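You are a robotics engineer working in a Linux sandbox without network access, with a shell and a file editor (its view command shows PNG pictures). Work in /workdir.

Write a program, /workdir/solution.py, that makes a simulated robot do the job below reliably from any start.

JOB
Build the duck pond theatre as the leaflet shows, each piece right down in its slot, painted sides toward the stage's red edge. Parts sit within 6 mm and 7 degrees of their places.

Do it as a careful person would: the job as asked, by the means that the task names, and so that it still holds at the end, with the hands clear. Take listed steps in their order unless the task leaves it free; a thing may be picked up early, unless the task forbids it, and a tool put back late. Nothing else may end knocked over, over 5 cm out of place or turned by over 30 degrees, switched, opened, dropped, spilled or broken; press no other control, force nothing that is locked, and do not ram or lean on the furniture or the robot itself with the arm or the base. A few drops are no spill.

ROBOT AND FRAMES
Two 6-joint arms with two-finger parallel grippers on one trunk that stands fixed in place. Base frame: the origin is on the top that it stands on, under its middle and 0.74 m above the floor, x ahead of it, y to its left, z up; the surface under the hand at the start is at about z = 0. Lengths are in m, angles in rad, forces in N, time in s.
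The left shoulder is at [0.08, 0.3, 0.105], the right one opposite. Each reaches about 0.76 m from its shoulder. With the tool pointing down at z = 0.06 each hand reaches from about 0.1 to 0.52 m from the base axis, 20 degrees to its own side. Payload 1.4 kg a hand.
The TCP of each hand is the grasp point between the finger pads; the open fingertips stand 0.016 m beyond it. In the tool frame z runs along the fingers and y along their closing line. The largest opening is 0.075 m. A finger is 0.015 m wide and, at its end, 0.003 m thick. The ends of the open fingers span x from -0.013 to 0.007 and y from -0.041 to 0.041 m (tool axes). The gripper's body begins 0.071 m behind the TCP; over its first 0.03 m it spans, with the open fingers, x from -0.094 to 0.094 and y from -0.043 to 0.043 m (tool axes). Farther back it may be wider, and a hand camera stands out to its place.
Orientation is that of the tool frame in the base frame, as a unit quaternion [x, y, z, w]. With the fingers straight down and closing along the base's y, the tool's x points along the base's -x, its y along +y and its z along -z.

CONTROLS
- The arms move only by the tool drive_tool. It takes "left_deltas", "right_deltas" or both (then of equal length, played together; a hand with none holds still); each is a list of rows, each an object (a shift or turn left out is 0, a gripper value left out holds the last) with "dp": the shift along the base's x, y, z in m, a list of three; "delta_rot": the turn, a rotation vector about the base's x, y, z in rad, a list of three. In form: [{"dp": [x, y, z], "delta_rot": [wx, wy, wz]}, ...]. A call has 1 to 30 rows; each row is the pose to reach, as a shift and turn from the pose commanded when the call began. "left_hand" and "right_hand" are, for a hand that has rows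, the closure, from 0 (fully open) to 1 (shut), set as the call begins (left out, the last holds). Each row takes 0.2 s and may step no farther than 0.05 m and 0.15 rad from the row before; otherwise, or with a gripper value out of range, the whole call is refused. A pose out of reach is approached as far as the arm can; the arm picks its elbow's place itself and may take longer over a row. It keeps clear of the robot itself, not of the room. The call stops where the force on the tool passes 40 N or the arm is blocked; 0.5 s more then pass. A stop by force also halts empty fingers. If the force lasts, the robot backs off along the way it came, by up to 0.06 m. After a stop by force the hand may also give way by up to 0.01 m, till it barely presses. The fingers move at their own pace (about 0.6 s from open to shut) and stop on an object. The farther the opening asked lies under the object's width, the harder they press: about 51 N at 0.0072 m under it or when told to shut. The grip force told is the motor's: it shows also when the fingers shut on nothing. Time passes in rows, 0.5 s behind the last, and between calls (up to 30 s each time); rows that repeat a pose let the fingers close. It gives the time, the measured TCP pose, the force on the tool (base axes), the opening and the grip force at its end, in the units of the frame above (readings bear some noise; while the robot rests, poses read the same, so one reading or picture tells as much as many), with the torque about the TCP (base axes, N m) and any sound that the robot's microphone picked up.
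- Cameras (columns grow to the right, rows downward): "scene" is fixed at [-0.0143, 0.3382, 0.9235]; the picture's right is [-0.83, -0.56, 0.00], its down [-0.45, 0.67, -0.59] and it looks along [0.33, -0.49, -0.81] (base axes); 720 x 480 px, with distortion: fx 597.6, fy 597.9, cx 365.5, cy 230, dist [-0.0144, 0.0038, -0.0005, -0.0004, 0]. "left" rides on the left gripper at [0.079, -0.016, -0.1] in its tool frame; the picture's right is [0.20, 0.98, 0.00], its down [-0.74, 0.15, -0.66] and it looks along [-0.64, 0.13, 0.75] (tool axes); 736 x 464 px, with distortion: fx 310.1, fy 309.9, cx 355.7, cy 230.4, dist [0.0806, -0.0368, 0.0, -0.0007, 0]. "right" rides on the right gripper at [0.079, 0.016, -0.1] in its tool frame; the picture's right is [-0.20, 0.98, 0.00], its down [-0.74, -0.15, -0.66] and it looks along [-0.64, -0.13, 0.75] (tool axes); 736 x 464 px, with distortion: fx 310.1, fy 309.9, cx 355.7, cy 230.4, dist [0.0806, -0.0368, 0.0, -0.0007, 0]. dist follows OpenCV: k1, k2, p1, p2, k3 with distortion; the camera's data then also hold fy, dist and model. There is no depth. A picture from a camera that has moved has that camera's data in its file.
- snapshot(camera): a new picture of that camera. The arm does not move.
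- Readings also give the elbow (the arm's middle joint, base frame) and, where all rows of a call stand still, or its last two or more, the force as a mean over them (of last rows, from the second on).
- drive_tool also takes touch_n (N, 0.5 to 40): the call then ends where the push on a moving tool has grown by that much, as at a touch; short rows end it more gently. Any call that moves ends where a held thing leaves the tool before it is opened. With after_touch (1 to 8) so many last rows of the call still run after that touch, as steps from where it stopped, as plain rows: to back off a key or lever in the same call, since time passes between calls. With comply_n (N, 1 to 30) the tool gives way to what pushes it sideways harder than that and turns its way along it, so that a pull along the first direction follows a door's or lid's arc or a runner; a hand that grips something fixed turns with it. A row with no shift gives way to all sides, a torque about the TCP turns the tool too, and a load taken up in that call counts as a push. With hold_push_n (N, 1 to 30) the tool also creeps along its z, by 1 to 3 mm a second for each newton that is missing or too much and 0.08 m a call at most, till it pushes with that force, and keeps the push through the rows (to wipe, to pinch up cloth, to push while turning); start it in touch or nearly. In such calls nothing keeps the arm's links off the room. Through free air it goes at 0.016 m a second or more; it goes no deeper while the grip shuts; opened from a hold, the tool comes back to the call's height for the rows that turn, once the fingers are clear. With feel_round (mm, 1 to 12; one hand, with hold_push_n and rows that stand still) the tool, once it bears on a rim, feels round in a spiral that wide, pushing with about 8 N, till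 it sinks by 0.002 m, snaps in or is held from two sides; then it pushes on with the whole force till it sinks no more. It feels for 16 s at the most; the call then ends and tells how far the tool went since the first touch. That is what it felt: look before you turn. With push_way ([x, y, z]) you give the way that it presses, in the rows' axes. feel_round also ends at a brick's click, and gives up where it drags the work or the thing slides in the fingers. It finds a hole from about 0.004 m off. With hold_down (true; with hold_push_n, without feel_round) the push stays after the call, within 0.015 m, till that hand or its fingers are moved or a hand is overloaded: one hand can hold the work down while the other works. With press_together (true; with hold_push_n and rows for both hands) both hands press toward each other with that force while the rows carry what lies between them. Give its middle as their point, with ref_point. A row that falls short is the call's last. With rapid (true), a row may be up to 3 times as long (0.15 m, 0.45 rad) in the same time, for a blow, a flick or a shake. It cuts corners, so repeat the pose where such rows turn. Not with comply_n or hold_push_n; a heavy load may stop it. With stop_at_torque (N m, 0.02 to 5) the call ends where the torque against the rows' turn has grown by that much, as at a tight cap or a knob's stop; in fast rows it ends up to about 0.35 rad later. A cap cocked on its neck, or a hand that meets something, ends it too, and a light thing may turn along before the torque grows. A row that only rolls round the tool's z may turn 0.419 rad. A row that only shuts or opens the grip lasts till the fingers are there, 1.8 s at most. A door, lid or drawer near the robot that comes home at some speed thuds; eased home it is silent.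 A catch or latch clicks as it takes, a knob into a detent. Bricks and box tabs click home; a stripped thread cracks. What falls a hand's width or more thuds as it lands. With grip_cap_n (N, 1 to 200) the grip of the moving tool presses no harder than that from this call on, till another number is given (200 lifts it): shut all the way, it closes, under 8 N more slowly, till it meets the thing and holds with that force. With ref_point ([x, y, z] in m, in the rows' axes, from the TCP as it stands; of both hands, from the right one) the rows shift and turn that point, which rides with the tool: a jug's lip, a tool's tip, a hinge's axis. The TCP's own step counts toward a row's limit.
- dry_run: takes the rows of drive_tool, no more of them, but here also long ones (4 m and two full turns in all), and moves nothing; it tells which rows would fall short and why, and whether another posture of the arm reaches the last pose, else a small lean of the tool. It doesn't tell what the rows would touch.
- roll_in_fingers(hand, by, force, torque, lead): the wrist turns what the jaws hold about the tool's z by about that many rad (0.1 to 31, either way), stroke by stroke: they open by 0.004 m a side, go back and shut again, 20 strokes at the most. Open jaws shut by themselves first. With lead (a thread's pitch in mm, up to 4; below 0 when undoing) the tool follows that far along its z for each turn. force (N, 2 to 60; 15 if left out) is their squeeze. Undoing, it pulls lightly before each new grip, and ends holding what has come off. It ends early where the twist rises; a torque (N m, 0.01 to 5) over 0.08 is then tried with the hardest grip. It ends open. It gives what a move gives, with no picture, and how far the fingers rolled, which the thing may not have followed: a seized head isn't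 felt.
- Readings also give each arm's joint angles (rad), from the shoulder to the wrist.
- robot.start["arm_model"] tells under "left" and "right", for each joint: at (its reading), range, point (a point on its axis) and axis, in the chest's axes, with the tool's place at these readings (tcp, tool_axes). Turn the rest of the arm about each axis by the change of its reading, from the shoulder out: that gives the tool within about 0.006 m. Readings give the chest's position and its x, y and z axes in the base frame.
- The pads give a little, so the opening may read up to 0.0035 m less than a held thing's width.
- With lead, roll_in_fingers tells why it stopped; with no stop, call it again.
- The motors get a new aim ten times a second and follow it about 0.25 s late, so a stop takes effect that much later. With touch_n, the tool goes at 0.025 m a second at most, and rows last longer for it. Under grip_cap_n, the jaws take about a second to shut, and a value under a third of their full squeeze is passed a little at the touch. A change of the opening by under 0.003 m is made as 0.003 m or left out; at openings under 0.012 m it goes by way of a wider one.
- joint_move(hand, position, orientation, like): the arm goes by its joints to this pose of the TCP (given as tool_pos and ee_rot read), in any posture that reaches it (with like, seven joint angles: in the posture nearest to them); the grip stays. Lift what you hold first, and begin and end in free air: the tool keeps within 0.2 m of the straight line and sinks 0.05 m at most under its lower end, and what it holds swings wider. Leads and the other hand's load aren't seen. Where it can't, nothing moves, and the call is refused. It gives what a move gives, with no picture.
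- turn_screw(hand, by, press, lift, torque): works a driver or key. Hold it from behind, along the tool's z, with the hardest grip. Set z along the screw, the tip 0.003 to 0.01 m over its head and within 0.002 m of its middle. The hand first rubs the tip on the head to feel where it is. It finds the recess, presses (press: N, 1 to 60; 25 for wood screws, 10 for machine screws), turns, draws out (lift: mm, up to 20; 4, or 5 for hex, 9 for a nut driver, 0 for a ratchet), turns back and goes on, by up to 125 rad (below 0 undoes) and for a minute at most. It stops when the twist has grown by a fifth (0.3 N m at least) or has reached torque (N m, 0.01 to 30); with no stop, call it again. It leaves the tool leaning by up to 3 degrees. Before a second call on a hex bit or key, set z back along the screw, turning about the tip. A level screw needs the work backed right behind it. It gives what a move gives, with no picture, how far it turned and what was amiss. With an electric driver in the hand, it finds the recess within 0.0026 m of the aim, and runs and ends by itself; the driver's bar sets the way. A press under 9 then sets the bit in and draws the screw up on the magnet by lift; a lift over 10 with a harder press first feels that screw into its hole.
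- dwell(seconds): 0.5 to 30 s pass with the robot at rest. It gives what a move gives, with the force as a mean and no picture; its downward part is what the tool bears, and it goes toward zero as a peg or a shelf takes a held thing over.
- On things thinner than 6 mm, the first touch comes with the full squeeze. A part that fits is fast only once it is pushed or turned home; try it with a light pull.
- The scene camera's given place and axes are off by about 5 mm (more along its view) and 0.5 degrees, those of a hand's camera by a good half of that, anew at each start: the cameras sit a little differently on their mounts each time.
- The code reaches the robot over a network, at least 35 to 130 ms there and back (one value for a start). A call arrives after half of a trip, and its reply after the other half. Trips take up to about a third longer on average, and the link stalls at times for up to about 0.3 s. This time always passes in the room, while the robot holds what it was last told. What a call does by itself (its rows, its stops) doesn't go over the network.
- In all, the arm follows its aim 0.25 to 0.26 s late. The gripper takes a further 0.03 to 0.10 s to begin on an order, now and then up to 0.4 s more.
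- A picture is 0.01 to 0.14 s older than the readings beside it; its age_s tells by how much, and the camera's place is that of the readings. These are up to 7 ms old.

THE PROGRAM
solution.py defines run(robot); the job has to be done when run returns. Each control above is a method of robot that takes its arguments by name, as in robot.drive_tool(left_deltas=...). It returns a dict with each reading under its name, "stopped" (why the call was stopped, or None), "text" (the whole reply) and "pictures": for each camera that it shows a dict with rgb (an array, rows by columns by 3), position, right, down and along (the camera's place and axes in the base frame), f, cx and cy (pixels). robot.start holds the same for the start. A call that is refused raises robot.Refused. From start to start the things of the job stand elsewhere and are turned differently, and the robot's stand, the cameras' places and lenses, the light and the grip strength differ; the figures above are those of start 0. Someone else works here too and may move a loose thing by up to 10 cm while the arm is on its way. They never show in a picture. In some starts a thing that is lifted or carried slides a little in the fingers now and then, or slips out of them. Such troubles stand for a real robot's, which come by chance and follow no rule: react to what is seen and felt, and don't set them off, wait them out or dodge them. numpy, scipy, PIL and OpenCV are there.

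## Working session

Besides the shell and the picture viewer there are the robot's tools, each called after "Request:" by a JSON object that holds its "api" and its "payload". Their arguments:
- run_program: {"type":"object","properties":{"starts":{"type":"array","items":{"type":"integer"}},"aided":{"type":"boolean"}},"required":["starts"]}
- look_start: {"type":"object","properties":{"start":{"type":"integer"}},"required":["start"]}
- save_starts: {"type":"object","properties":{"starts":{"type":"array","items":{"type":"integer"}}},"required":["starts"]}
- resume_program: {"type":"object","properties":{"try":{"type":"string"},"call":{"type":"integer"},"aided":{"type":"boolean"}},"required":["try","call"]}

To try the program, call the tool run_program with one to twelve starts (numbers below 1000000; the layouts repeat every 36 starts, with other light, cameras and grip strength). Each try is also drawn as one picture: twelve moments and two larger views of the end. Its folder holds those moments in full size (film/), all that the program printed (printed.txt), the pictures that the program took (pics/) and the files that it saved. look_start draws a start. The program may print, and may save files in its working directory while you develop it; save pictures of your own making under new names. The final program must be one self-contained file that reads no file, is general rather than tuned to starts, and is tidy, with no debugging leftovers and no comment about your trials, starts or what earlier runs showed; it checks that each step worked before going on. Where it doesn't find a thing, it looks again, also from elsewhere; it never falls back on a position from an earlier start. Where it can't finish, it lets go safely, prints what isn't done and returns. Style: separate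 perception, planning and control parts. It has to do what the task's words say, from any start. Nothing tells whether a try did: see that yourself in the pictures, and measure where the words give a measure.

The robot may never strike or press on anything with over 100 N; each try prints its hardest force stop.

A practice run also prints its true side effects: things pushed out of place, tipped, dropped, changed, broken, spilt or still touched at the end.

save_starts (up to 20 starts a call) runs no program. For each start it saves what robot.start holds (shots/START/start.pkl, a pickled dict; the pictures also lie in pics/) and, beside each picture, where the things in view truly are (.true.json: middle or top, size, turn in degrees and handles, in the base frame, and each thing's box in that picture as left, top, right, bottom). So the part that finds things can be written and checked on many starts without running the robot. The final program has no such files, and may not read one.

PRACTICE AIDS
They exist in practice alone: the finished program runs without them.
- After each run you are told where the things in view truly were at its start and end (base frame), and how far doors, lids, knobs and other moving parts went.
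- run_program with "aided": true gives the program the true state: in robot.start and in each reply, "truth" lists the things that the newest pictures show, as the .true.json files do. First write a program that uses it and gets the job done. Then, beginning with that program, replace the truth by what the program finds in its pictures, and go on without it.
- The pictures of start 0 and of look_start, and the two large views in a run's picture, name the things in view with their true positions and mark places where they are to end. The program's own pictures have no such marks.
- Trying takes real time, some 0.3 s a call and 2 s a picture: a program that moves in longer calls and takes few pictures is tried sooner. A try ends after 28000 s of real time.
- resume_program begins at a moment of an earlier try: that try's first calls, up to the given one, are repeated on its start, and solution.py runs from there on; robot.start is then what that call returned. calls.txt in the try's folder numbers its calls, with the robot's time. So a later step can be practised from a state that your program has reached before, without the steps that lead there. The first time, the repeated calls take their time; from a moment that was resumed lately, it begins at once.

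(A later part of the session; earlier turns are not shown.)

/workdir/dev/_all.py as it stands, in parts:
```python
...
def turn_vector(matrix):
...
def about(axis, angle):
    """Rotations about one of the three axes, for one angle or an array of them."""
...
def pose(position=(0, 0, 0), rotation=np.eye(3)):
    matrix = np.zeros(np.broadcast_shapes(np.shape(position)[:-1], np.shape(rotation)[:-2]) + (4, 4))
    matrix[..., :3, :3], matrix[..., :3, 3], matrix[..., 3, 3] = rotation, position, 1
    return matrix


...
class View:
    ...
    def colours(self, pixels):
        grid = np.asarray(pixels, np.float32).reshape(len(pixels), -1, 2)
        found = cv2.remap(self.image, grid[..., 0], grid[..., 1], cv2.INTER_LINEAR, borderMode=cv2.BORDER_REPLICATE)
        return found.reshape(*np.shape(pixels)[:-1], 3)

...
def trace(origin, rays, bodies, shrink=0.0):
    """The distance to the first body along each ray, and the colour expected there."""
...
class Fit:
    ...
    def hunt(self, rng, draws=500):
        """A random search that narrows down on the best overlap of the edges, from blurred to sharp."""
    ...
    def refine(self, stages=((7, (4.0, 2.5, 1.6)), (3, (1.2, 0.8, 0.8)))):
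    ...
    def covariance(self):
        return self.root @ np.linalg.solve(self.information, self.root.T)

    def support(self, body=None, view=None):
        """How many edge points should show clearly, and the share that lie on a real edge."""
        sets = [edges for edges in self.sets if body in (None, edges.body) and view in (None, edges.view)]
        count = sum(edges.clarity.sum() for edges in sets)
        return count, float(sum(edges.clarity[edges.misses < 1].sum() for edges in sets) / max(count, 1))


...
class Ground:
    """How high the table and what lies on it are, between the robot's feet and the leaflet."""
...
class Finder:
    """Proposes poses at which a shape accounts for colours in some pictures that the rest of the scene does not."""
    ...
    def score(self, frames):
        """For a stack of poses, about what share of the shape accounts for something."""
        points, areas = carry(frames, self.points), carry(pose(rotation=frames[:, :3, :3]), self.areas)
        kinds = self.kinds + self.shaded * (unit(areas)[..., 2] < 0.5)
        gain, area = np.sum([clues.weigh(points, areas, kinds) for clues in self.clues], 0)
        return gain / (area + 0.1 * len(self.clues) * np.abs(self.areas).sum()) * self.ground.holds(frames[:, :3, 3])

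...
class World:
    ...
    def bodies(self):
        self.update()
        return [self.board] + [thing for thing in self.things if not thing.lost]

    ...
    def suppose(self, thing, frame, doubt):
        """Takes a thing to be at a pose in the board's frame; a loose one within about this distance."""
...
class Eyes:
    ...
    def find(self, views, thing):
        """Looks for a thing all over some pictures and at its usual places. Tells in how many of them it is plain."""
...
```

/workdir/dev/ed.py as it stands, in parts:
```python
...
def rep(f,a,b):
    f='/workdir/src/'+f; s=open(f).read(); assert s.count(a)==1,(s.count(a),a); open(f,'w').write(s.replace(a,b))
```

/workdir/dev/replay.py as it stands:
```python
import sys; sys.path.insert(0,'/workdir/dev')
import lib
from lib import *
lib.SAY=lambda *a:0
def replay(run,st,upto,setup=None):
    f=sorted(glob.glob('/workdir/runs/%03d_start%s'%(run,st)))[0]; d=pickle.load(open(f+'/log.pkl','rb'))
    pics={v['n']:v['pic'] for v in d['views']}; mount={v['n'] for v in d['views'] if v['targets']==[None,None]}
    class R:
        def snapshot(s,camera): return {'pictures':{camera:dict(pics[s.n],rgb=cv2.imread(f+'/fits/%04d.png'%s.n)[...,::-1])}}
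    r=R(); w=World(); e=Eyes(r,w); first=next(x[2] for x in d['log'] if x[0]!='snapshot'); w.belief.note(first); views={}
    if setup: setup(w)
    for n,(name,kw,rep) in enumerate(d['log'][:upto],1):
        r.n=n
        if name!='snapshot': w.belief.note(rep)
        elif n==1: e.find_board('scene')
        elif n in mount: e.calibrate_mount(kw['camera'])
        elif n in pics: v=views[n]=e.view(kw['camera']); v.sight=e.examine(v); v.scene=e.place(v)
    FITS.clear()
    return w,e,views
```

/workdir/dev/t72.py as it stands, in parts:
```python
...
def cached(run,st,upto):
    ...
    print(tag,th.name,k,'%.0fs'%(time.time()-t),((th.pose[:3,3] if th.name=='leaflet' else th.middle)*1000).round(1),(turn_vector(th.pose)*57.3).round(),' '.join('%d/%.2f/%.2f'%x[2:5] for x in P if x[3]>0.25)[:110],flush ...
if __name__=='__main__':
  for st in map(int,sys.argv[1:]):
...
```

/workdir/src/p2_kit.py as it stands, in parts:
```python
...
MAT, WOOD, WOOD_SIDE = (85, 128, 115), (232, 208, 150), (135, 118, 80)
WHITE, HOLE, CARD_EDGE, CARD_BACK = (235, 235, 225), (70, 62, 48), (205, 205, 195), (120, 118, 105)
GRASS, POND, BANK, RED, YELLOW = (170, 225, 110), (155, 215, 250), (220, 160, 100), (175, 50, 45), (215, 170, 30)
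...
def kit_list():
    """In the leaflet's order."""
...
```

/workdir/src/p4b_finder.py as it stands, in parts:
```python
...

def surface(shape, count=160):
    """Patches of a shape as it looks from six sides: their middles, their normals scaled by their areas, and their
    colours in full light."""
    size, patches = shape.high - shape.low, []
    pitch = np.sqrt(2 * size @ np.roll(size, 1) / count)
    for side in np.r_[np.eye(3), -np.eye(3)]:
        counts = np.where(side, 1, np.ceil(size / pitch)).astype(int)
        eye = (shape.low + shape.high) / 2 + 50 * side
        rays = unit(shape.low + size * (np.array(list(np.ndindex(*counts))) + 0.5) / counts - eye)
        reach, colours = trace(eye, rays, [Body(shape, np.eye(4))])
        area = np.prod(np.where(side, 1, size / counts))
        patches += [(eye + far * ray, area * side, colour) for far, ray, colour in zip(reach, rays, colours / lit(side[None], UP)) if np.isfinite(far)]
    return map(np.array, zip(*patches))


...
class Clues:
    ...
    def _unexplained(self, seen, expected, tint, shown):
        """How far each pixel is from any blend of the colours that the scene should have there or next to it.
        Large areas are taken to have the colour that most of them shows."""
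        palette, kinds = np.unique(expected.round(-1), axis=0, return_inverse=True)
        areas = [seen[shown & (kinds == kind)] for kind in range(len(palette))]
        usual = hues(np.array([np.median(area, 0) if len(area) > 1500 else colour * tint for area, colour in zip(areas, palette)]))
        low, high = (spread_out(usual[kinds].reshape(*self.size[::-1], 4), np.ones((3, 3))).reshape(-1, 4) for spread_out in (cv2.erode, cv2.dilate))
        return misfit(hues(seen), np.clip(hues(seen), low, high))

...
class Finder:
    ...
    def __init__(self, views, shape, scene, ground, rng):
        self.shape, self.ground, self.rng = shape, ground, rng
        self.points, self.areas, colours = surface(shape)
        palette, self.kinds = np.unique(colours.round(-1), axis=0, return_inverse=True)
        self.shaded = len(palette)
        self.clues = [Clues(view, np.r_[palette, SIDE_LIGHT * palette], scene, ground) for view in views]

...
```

View /workdir/pics/v82.png

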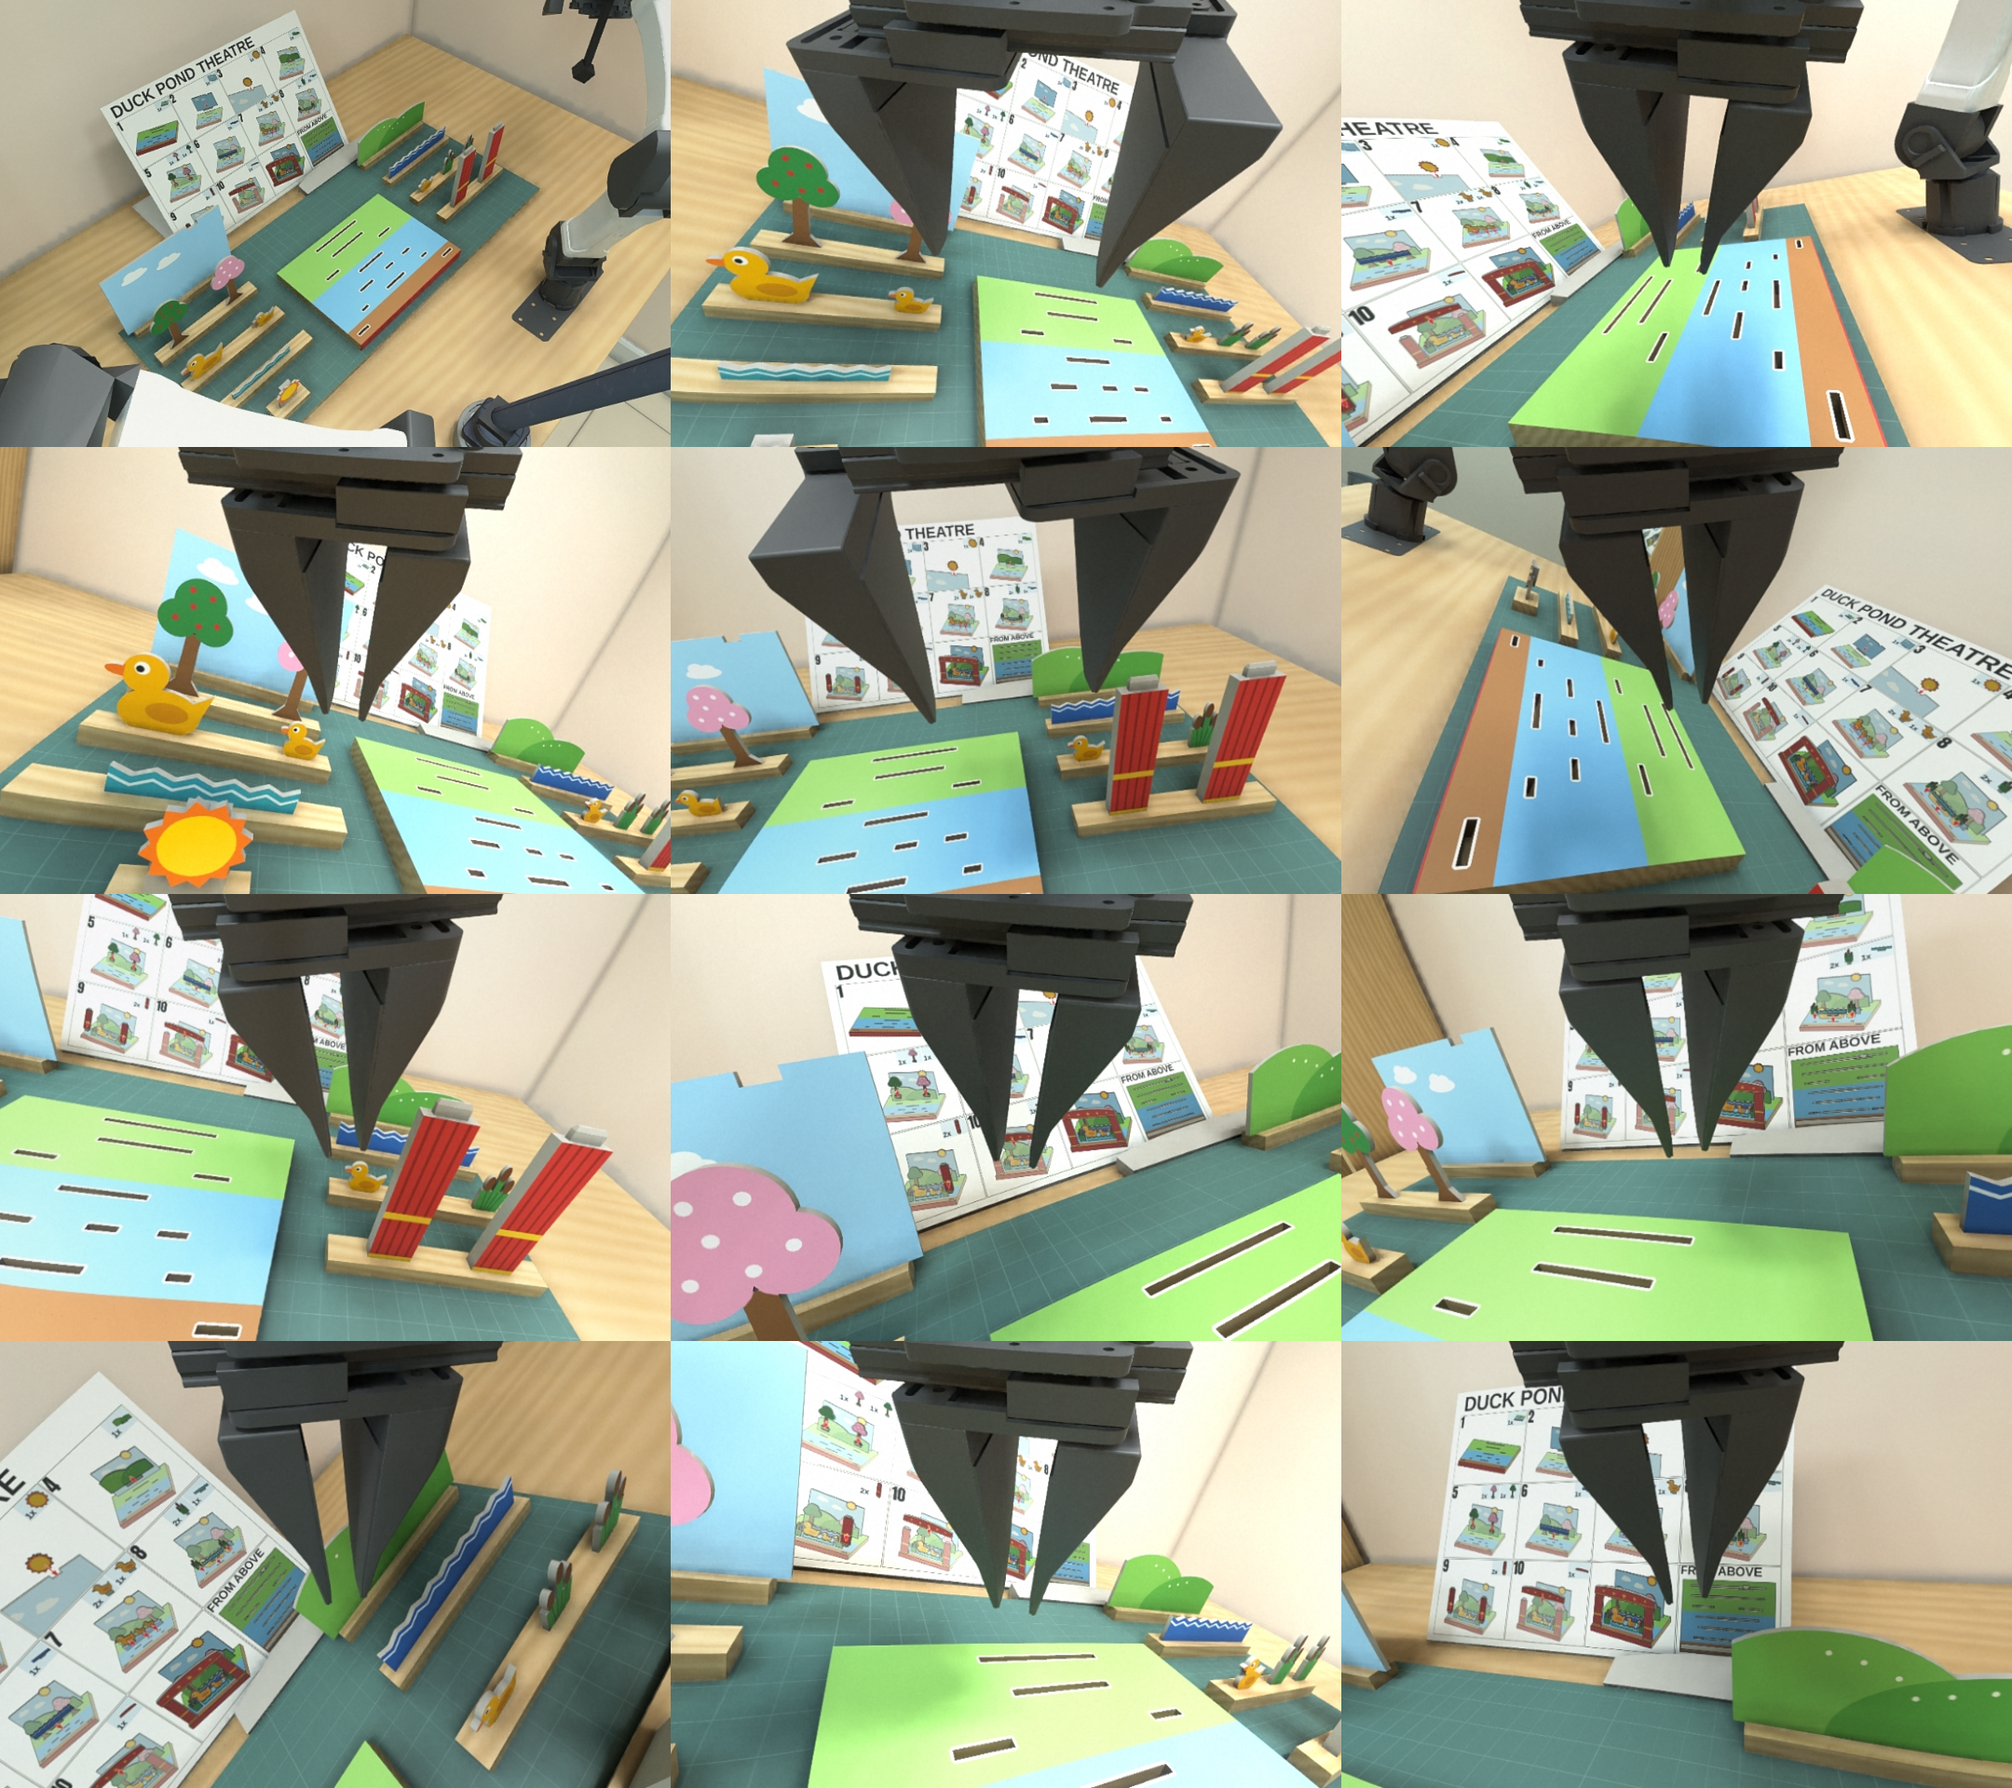

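View /workdir/pics/v6.png

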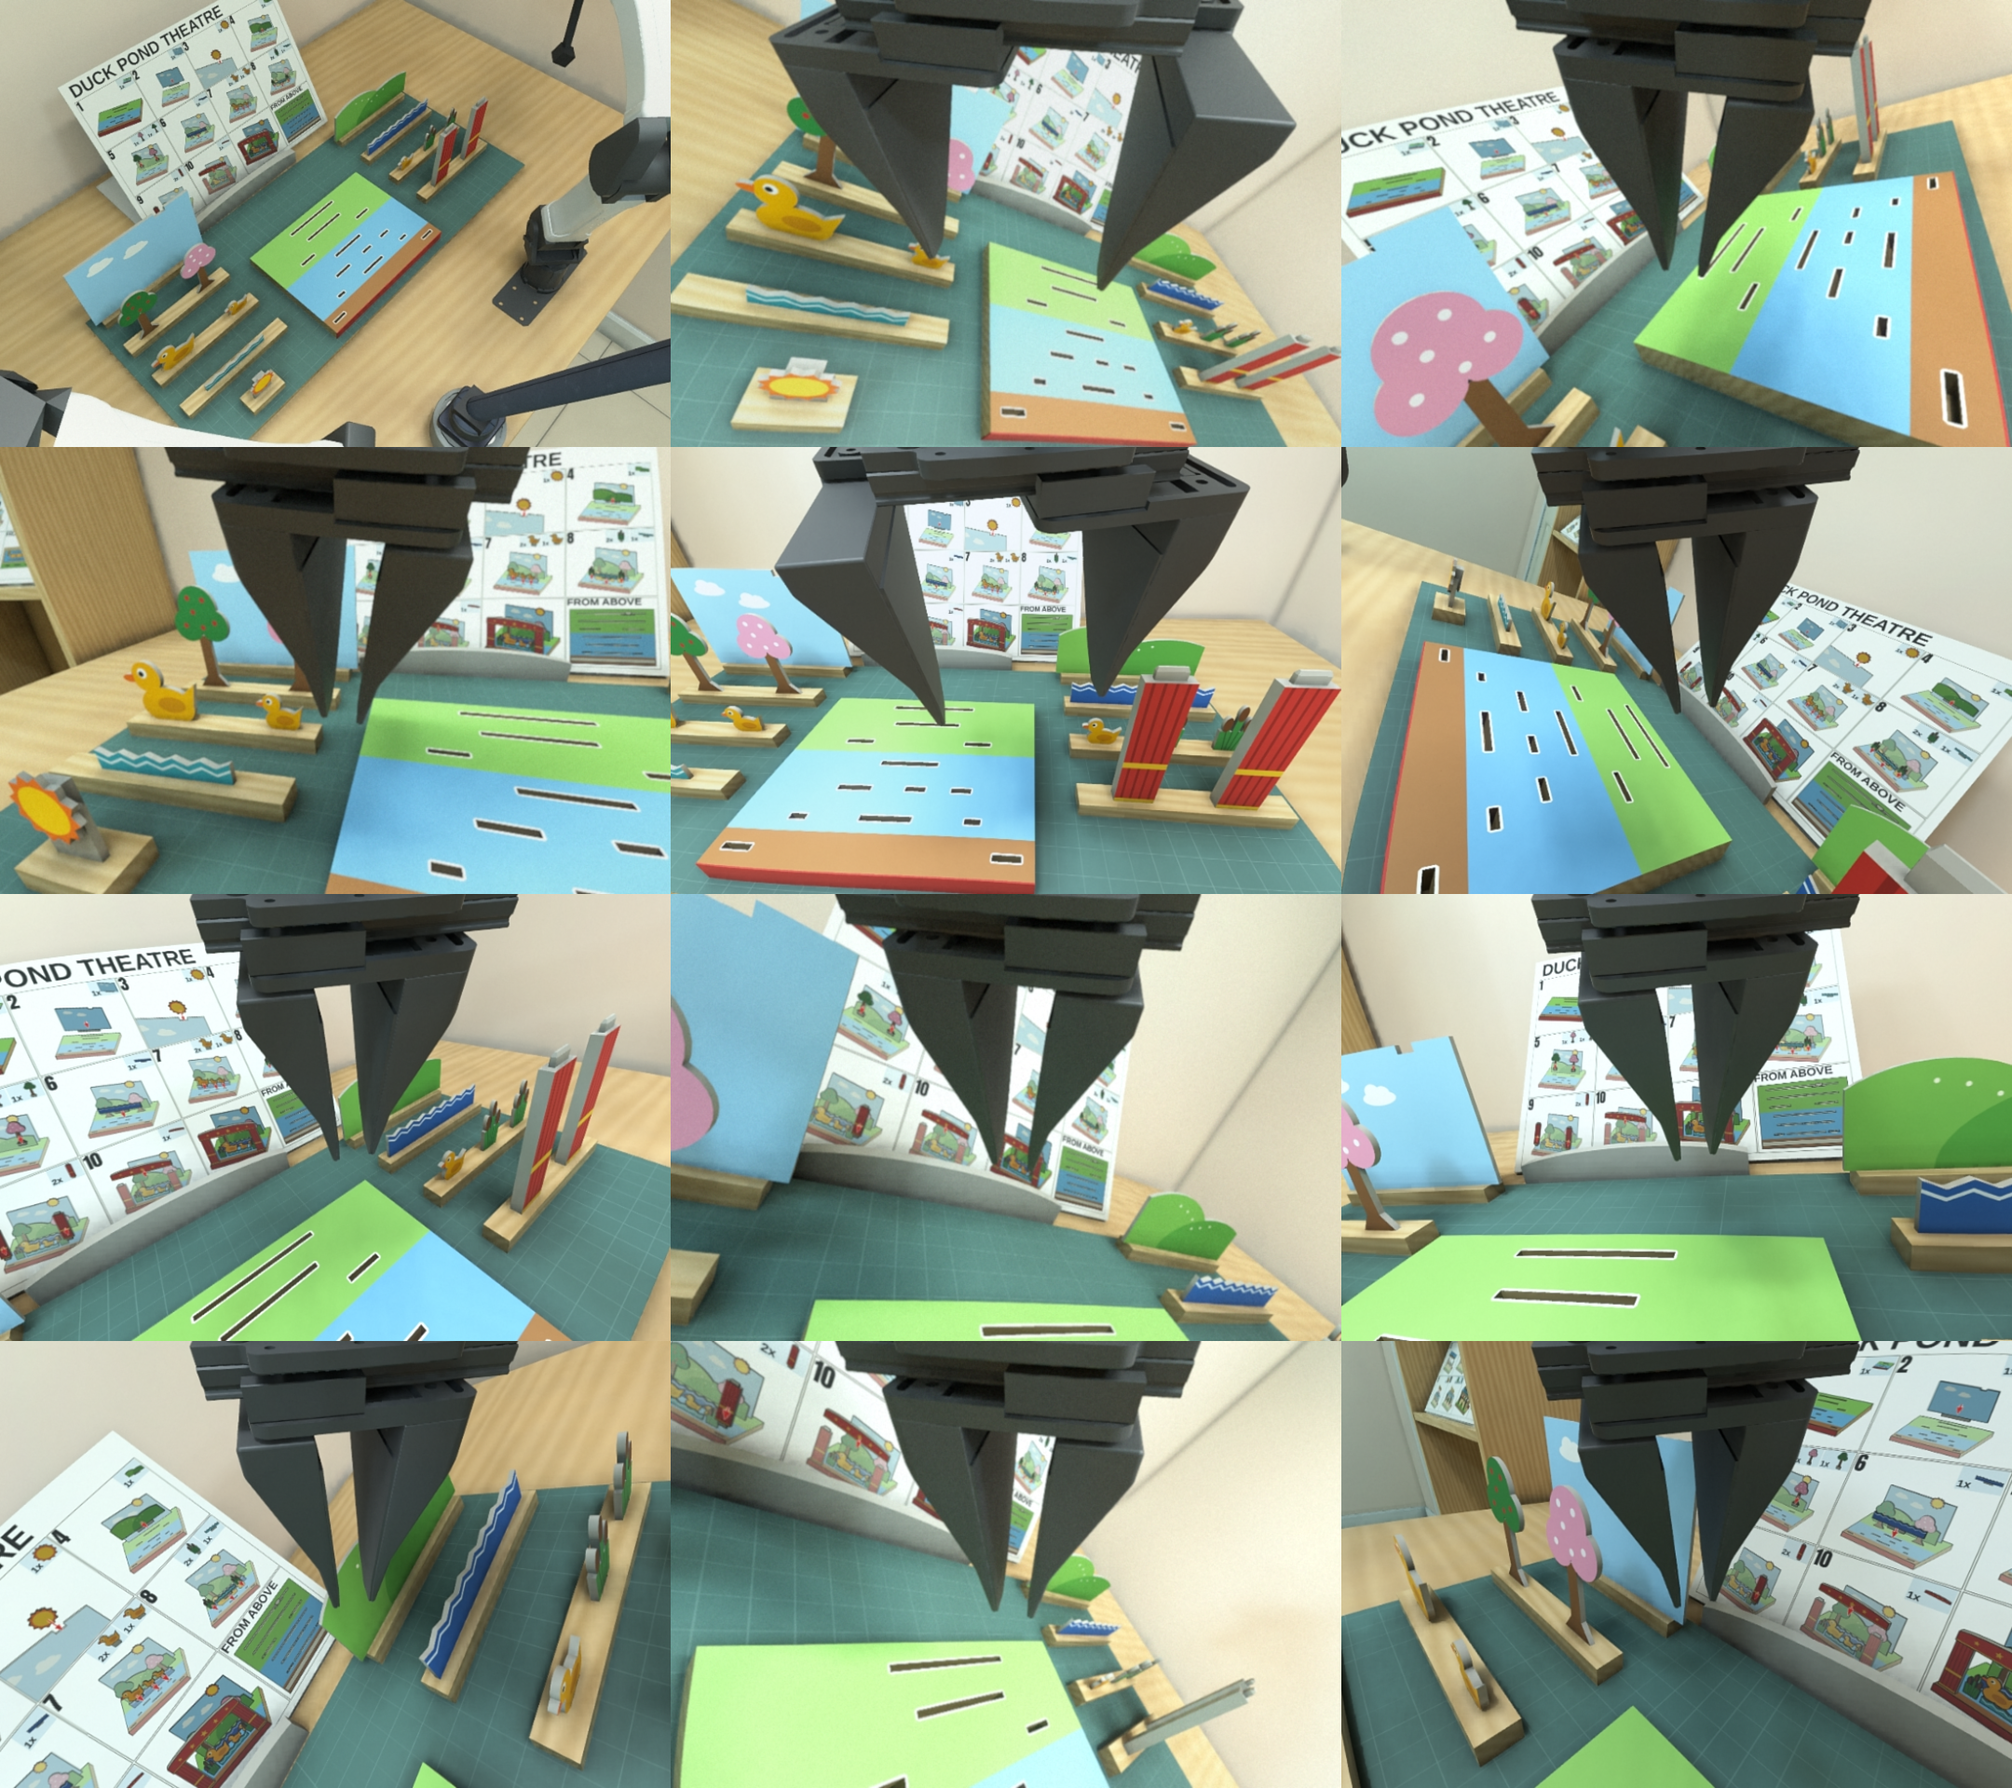

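```bash
cd /workdir; cat > dev/t74.py <<'E'
from t72 import *
def truepose(w,st):
    a=w.pieces['arch']; mid=(a.shape.low+a.shape.high)/2
    if st==6: R=about(2,np.pi); m=(0.221,0.037,0.0196)
    elif st==82: R=about(1,np.radians(79))@about(2,np.pi); m=(0.227,-0.174,0.011)
    return pose(m-R@mid,R)
if __name__=='__main__':
  for st in (82,6):
    w,e,V=cached(19,st,45); N=sorted(V); views=[V[n] for n in N]
    e.find(views[:7],w.leaflet); a=w.pieces['arch']; a.lost=True; scene=w.bodies()
    w.suppose(a,truepose(w,st),.003)
    rates=w.belief.rates([a.name]); fit=Fit(views,[a],scene+[a],[a],rates@w.belief.covariance@rates.T+e.PIECE_NOISE); fit.hunt(e.rng); fit.refine()
    print(st,fit.support(),a.middle*1000,turn_vector(a.pose)*57.3,[ '%d/%.2f'%fit.support(view=v) for v in views])
    pickle.dump(a.pose,open('/tmp/true%d.pkl'%st,'wb'))
    f=Finder(views,a.shape,scene,Ground([w.board,w.stage]),e.rng); print('score',f.score(a.pose[None]))
    for v,c in zip(views,f.clues):
        seen=cv2.resize(v.image,tuple(c.size),interpolation=cv2.INTER_AREA).reshape(-1,3)
        reach,exp=trace(c.eye,c.rays,scene+v.fingers+[a]); m=reach<c.reach-1e-4
        m=cv2.erode(m.reshape(c.size[::-1]).astype(np.uint8),np.ones((2,2))).ravel()>0
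        _,e0=trace(c.eye,c.rays,scene+v.fingers)
        shown=np.isinf(v.cover[::2,::2].ravel()); known=shown&np.isfinite(c.reach)&(seen.max(1)<250)
        r=seen[known]/e0[known]; tint=np.median(r/r.mean(1,keepdims=True),0)*np.median(r)
        m&=shown
        if m.sum()<20: continue
        lf=(np.abs(e0-e0[:,:1]*np.array([200,205,200])/200).max(1)<0.5)&shown&~m
        tb=(e0==TABLE).all(1)&shown&~m
        print(v.camera,m.sum(),'tint',tint.round(2),'arch',(np.median(seen[m],0)/tint).round(),'exp',np.median(exp[m],0).round(),'leaf',(np.median(seen[lf],0)/tint).round(),np.median(e0[lf],0).round(),'table',(np.median(seen[tb],0)/tint).round(),'gain',c.gains.max(0)[m].mean().round(2))
E
python3 dev/t74.py
```

```text
82 (np.float64(416.8453778941845), 0.5209128580593703) [ 227.0511 -174.193    14.9471] [ 95.8632   0.0839 152.2249] ['37/0.55', '17/0.51', '35/0.40', '28/0.66', '26/0.48', '37/0.38', '18/0.74', '51/0.30', '53/0.57', '37/0.59', '33/0.62', '39/0.63']
score [0.0072]
scene 305 tint [0.83 0.84 0.82] arch [200. 204. 193.] exp [171. 168. 150.] leaf [239. 245. 237.] [247. 253. 247.] table [215. 187. 135.] gain 0.39
left 160 tint [1.08 1.05 1.07] arch [214. 223. 208.] exp [171. 168. 150.] leaf [226. 235. 226.] [247. 253. 247.] table [214. 193. 137.] gain 0.26
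left 425 tint [1.03 1.04 1.06] arch [214. 214. 200.] exp [171. 168. 150.] leaf [235. 238. 229.] [247. 253. 247.] table [247. 221. 162.] gain 0.1
left 286 tint [1.07 1.05 1.07] arch [222. 227. 211.] exp [171. 168. 150.] leaf [236. 241. 235.] [247. 253. 247.] table [228. 203. 144.] gain 0.02
right 336 tint [0.97 0.97 0.97] arch [201. 205. 192.] exp [171. 168. 150.] leaf [226. 234. 228.] [247. 253. 247.] table [221. 191. 137.] gain 0.31
right 892 tint [0.9  0.91 0.92] arch [208. 210. 197.] exp [171. 168. 150.] leaf [239. 245. 238.] [247. 253. 247.] table [244. 215. 163.] gain 0.19
right 200 tint [1.1  1.08 1.1 ] arch [205. 212. 198.] exp [171. 168. 150.] leaf [211. 219. 212.] [247. 253. 247.] table [222. 201. 145.] gain 0.21
left 1073 tint [0.99 0.99 0.99] arch [211. 209. 198.] exp [171. 168. 150.] leaf [233. 238. 234.] [247. 253. 247.] table [191. 164. 118.] gain 0.29
right 1429 tint [0.98 0.97 0.99] arch [190. 195. 180.] exp [171. 168. 150.] leaf [229. 238. 228.] [247. 253. 247.] table [222. 200. 144.] gain 0.13
right 1053 tint [0.84 0.83 0.83] arch [225. 232. 220.] exp [171. 168. 150.] leaf [263. 272. 264.] [247. 253. 247.] table [231. 196. 139.] gain 0.36
left 473 tint [1.06 1.05 1.08] arch [237. 240. 223.] exp [171. 168. 150.] leaf [228. 241. 226.] [247. 253. 247.] table [237. 223. 163.] gain 0.19
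right 1440 tint [0.91 0.9  0.91] arch [196. 203. 193.] exp [171. 168. 150.] leaf [235. 244. 236.] [247. 253. 247.] table [220. 189. 133.] gain 0.51
6 (np.float64(824.9461384404495), 0.7843287409360412) [220.1808  36.8937  20.2475] [  -4.75     -0.207  -179.4506] ['54/0.75', '38/0.79', '41/0.86', '62/0.71', '36/0.75', '51/0.72', '78/0.86', '82/0.67', '74/0.81', '42/0.69', '59/0.95', '69/0.90', '132/0.75']
score [-0.0648]
scene 524 tint [0.81 0.83 0.8 ] arch [120. 127. 119.] exp [123. 121. 108.] leaf [241. 248. 241.] [247. 253. 247.] table [218. 190. 137.] gain 0.44
left 625 tint [1.09 1.09 1.11] arch [127. 139. 127.] exp [123. 121. 108.] leaf [202. 211. 203.] [247. 253. 247.] table [197. 181. 128.] gain 0.28
left 1137 tint [0.97 1.01 1.  ] arch [125. 132. 122.] exp [123. 121. 108.] leaf [246. 247. 243.] [247. 253. 247.] table [242. 206. 152.] gain 0.19
left 1188 tint [0.92 0.96 0.96] arch [137. 145. 134.] exp [123. 121. 108.] leaf [237. 241. 233.] [247. 253. 247.] table [236. 208. 148.] gain 0.13
right 418 tint [1.06 1.08 1.11] arch [129. 139. 130.] exp [123. 121. 108.] leaf [210. 216. 210.] [247. 253. 247.] table [214. 192. 137.] gain 0.37
right 824 tint [0.89 0.93 0.95] arch [127. 135. 125.] exp [123. 121. 108.] leaf [242. 248. 240.] [247. 253. 247.] table [244. 215. 160.] gain 0.18
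right 2447 tint [0.93 0.95 0.98] arch [128. 138. 127.] exp [123. 121. 108.] leaf [242. 254. 243.] [247. 253. 247.] table [232. 200. 142.] gain 0.29
left 2738 tint [0.89 0.92 0.92] arch [129. 136. 125.] exp [123. 121. 108.] leaf [228. 237. 231.] [247. 253. 247.] table [256. 221. 162.] gain 0.06
right 1823 tint [0.92 0.95 0.98] arch [133. 142. 131.] exp [123. 121. 108.] leaf [243. 248. 240.] [247. 253. 247.] table [204. 177. 126.] gain -0.03
right 734 tint [0.82 0.84 0.86] arch [145. 157. 146.] exp [123. 121. 108.] leaf [280. 294. 284.] [247. 253. 247.] table [251. 216. 151.] gain 0.32
left 3721 tint [1.   1.   1.02] arch [106. 114. 100.] exp [123. 121. 108.] leaf [162. 181. 166.] [247. 253. 247.] table [247. 228. 168.] gain -0.04
right 4799 tint [0.78 0.81 0.83] arch [112. 116. 105.] exp [123. 121. 108.] leaf [245. 257. 246.] [247. 253. 247.] table [242. 213. 155.] gain 0.32
right 4351 tint [0.81 0.85 0.85] arch [112. 120. 114.] exp [123. 121. 108.] leaf [212. 223. 216.] [247. 253. 247.] table [194. 165. 115.] gain -0.02
```

```bash
cd /workdir; cat > /tmp/e.py <<'E'
import sys; sys.path.insert(0,'dev')
from ed import *
rep('src/p2_kit.py',"(205, 205, 195), (120, 118, 105)","(205, 208, 195), (136, 140, 131)")
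rep('src/p4b_finder.py',"np.unique(colours.round(-1), axis=0, return_inverse=True)\n        self.shaded","np.unique(colours.round(), axis=0, return_inverse=True)\n        self.shaded")
E
python3 /tmp/e.py; python3 dev/t74.py | cut -c1-170 | grep -v "^left\|^right"; python3 dev/t72.py 82 6; python3 - <<'E'
import sys; sys.path.insert(0,'/workdir/dev')
from lib import *
for p in kit_list():
    a,b,c=surface(p.shape); print(p.name,len(a),len(np.unique(c.round(),axis=0)),len(np.unique(c.round(-1),axis=0)))
E
```

```text
82 (np.float64(416.8453778941845), 0.5209128580593703) [ 227.0511 -174.193    14.9471] [ 95.8632   0.0839 152.2249] ['37/0.55', '17/0.51', '35/0.40', '28/0.66', '26/0.48'
score [0.0072]
scene 305 tint [0.83 0.84 0.82] arch [200. 204. 193.] exp [171. 168. 150.] leaf [239. 245. 237.] [247. 253. 247.] table [215. 187. 135.] gain 0.39
6 (np.float64(824.9461384404495), 0.7843287409360412) [220.1808  36.8937  20.2475] [  -4.75     -0.207  -179.4506] ['54/0.75', '38/0.79', '41/0.86', '62/0.71', '36/0.75',
score [-0.0648]
scene 524 tint [0.81 0.83 0.8 ] arch [120. 127. 119.] exp [123. 121. 108.] leaf [241. 248. 241.] [247. 253. 247.] table [218. 190. 137.] gain 0.44
82 [10, 12, 16, 18, 21, 25, 27, 30, 33, 35, 39, 43]
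[10] leaflet 1 1s [242.5  -0.2  -0. ] [-0. 30.  0.] 331/0.80/1.00 331/0.80/1.00 331/0.80/1.00 331/0.80/1.00 331/0.80/1.00 331/0.80/1.00 331/0.79/1.00 329/0.54/1.0
[10, 12, 16, 18, 21, 25, 27] leaflet 7 6s [242.7   0.2   0.1] [-0. 30.  0.] 1590/0.78/1.00 1587/0.78/1.00 1587/0.78/1.00 1587/0.78/1.00 1589/0.78/1.00 1588/0.78/1.00 1587/0.78/1.00 1588/
[10] arch 1 2s [274.3 193.2  31.6] [-61. -70. -66.] 24/0.84/0.17 27/0.79/0.17 42/0.63/0.16 41/0.43/0.32 42/0.34/0.32 57/0.30/0.00
[10, 12, 16, 18, 21, 25, 27] arch 0 8s [162.    0.   28.6] [0. 0. 0.] 99/0.85/0.01 51/0.95/0.01 57/0.62/0.04 62/0.57/0.04 36/0.53/0.02 47/0.46/0.03 27/0.44/0.00 32/0.26/0.01
[10, 30, 33] arch 0 4s [162.    0.   28.6] [0. 0. 0.] 2/1.00/0.04 1/1.00/0.03 1/1.00/0.03 105/0.26/0.02
6 [10, 12, 16, 18, 21, 25, 27, 30, 34, 36, 39, 42, 44]
[10] leaflet 1 1s [242.5   0.    0. ] [ 0. 30. -0.] 343/0.73/1.00 343/0.73/1.00 343/0.73/1.00 343/0.73/1.00 343/0.72/1.00 343/0.72/1.00 343/0.72/1.00 341/0.48/1.0
[10, 12, 16, 18, 21, 25, 27] leaflet 4 7s [242.2   0.1   0.2] [-0. 30.  0.] 1727/0.66/1.00 1727/0.65/1.00 1727/0.65/1.00 1727/0.65/1.00 1727/0.65/1.00 1727/0.65/1.00 1671/0.48/1.00 1699/
[10] arch 1 2s [215.9  53.4  25.2] [  5.   5. 179.] 54/0.86/0.16 61/0.80/0.16 42/0.94/0.13 36/0.95/0.13 87/0.57/0.06 39/0.57/0.12 37/0.54/0.12 60/0.48/0.13
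[10, 12, 16, 18, 21, 25, 27] arch 5 8s [232.6  36.6   9.4] [-132.   -1. -119.] 396/0.71/0.11 370/0.70/0.10 344/0.50/0.13 490/0.48/0.11 392/0.42/0.09
[10, 30, 34] arch 0 4s [162.    0.   28.6] [0. 0. 0.] 116/0.48/-0.00 25/0.58/0.02 31/0.54/0.02
sky 202 4 5
sun 138 20 15
hill 172 15 10
apple tree 118 28 18
cherry tree 118 28 18
long wave 170 4 5
mother duck 126 28 22
first duckling 106 24 21
second duckling 106 24 21
left reed 150 19 14
right reed 150 19 14
short wave 150 5 6
left pillar 192 4 5
right pillar 192 4 5
arch 154 7 7Traceback (most recent call last):
  File "/tmp/e.py", line 3, in <module>
    rep('src/p2_kit.py',"(205, 205, 195), (120, 118, 105)","(205, 208, 195), (136, 140, 131)")
    ~~~^^^^^^^^^^^^^^^^^^^^^^^^^^^^^^^^^^^^^^^^^^^^^^^^^^^^^^^^^^^^^^^^^^^^^^^^^^^^^^^^^^^^^^^
  File "/workdir/dev/ed.py", line 4, in rep
    f='/workdir/src/'+f; s=open(f).read(); assert s.count(a)==1,(s.count(a),a); open(f,'w').write(s.replace(a,b))
                           ~~~~^^^
FileNotFoundError: [Errno 2] No such file or directory: '/workdir/src/src/p2_kit.py'
```

```bash
cd /workdir; cat > /tmp/e.py <<'E'
import sys; sys.path.insert(0,'dev')
from ed import *
rep('p2_kit.py',"(205, 205, 195), (120, 118, 105)","(205, 208, 195), (136, 140, 131)")
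rep('p4b_finder.py',"""        palette, self.kinds = np.unique(colours.round(-1), axis=0, return_inverse=True)
        self.shaded""","""        palette, self.kinds = sorted_out(colours)
        self.shaded""")
rep('p4b_finder.py',"""        palette, kinds = np.unique(expected.round(-1), axis=0, return_inverse=True)
""","""        palette, kinds = sorted_out(expected)
""")
rep('p4b_finder.py',"""def surface(""",'''def sorted_out(colours):
    """A few colours that stand for these, and which of them each is like."""
    _, first, kinds = np.unique((colours // 16) @ (1, 32, 1024), return_index=True, return_inverse=True)
    return colours[first], kinds


def surface(''')
E
python3 /tmp/e.py && python3 dev/t74.py | cut -c1-170 | grep -v "^left\|^right" && python3 dev/t72.py 82 6 | grep -v leaflet
```

```text
82 (np.float64(266.2970750474913), 0.895778268617182) [ 227.0583 -173.8221   10.161 ] [-113.0856   -0.0525 -140.0489] ['28/0.90', '12/0.83', '23/0.86', '19/0.90', '12/0.8
score [0.1272]
scene 284 tint [0.83 0.84 0.82] arch [201. 205. 194.] exp [199. 204. 191.] leaf [238. 245. 237.] [247. 253. 247.] table [215. 187. 135.] gain 0.48
6 (np.float64(511.21672167466534), 0.7073174072107803) [220.1647  36.8399  20.2773] [  -4.6446   -0.2085 -179.4612] ['40/0.66', '22/0.66', '23/0.76', '41/0.57', '27/0.64'
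score [0.0663]
scene 524 tint [0.81 0.83 0.8 ] arch [120. 127. 119.] exp [139. 143. 134.] leaf [241. 249. 241.] [247. 253. 247.] table [218. 190. 137.] gain 0.46
82 [10, 12, 16, 18, 21, 25, 27, 30, 33, 35, 39, 43]
[10] arch 1 1s [ 219.7 -168.2   27.1] [ 81.   1. 159.] 49/0.78/0.33 50/0.77/0.33 40/0.76/0.23 35/0.66/0.24 26/0.71/0.14 28/0.69/0.16
[10, 12, 16, 18, 21, 25, 27] arch 4 8s [ 225.  -173.9   14.7] [100.  -0. 147.] 172/0.78/0.09 137/0.78/0.09 107/0.70/-0.05 104/0.70/0.04 55/0.68/0.01 103/0.31/-0.10 324/0.31/0.08
[10, 30, 33] arch 1 4s [ 227.6 -173.5   15.5] [ 91.  -0. 153.] 175/0.68/0.16 84/0.88/0.12 86/0.85/0.08 75/0.77/0.02 73/0.69/0.13 71/0.67/0.13 73/0.59/0.02 72/0.55/0.02 767/0
6 [10, 12, 16, 18, 21, 25, 27, 30, 34, 36, 39, 42, 44]
[10] arch 1 2s [213.   50.3  29.8] [  4.   9. 177.] 47/0.84/0.23 48/0.82/0.25 34/0.97/0.21 49/0.79/0.26 49/0.79/0.28 49/0.75/0.30 47/0.37/0.19
[10, 12, 16, 18, 21, 25, 27] arch 7 7s [221.1  37.3  21. ] [   3.   -0. -179.] 317/0.87/0.17 316/0.86/0.16 309/0.85/0.15 293/0.84/0.15 447/0.32/0.03 341/0.27/0.03 411/0.30/0.04 356/0.26/0.0
[10, 30, 34] arch 3 4s [221.1  36.8  21.2] [   3.    0. -179.] 154/0.83/0.09 152/0.68/0.10 427/0.26/-0.16 532/0.27/-0.21
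```

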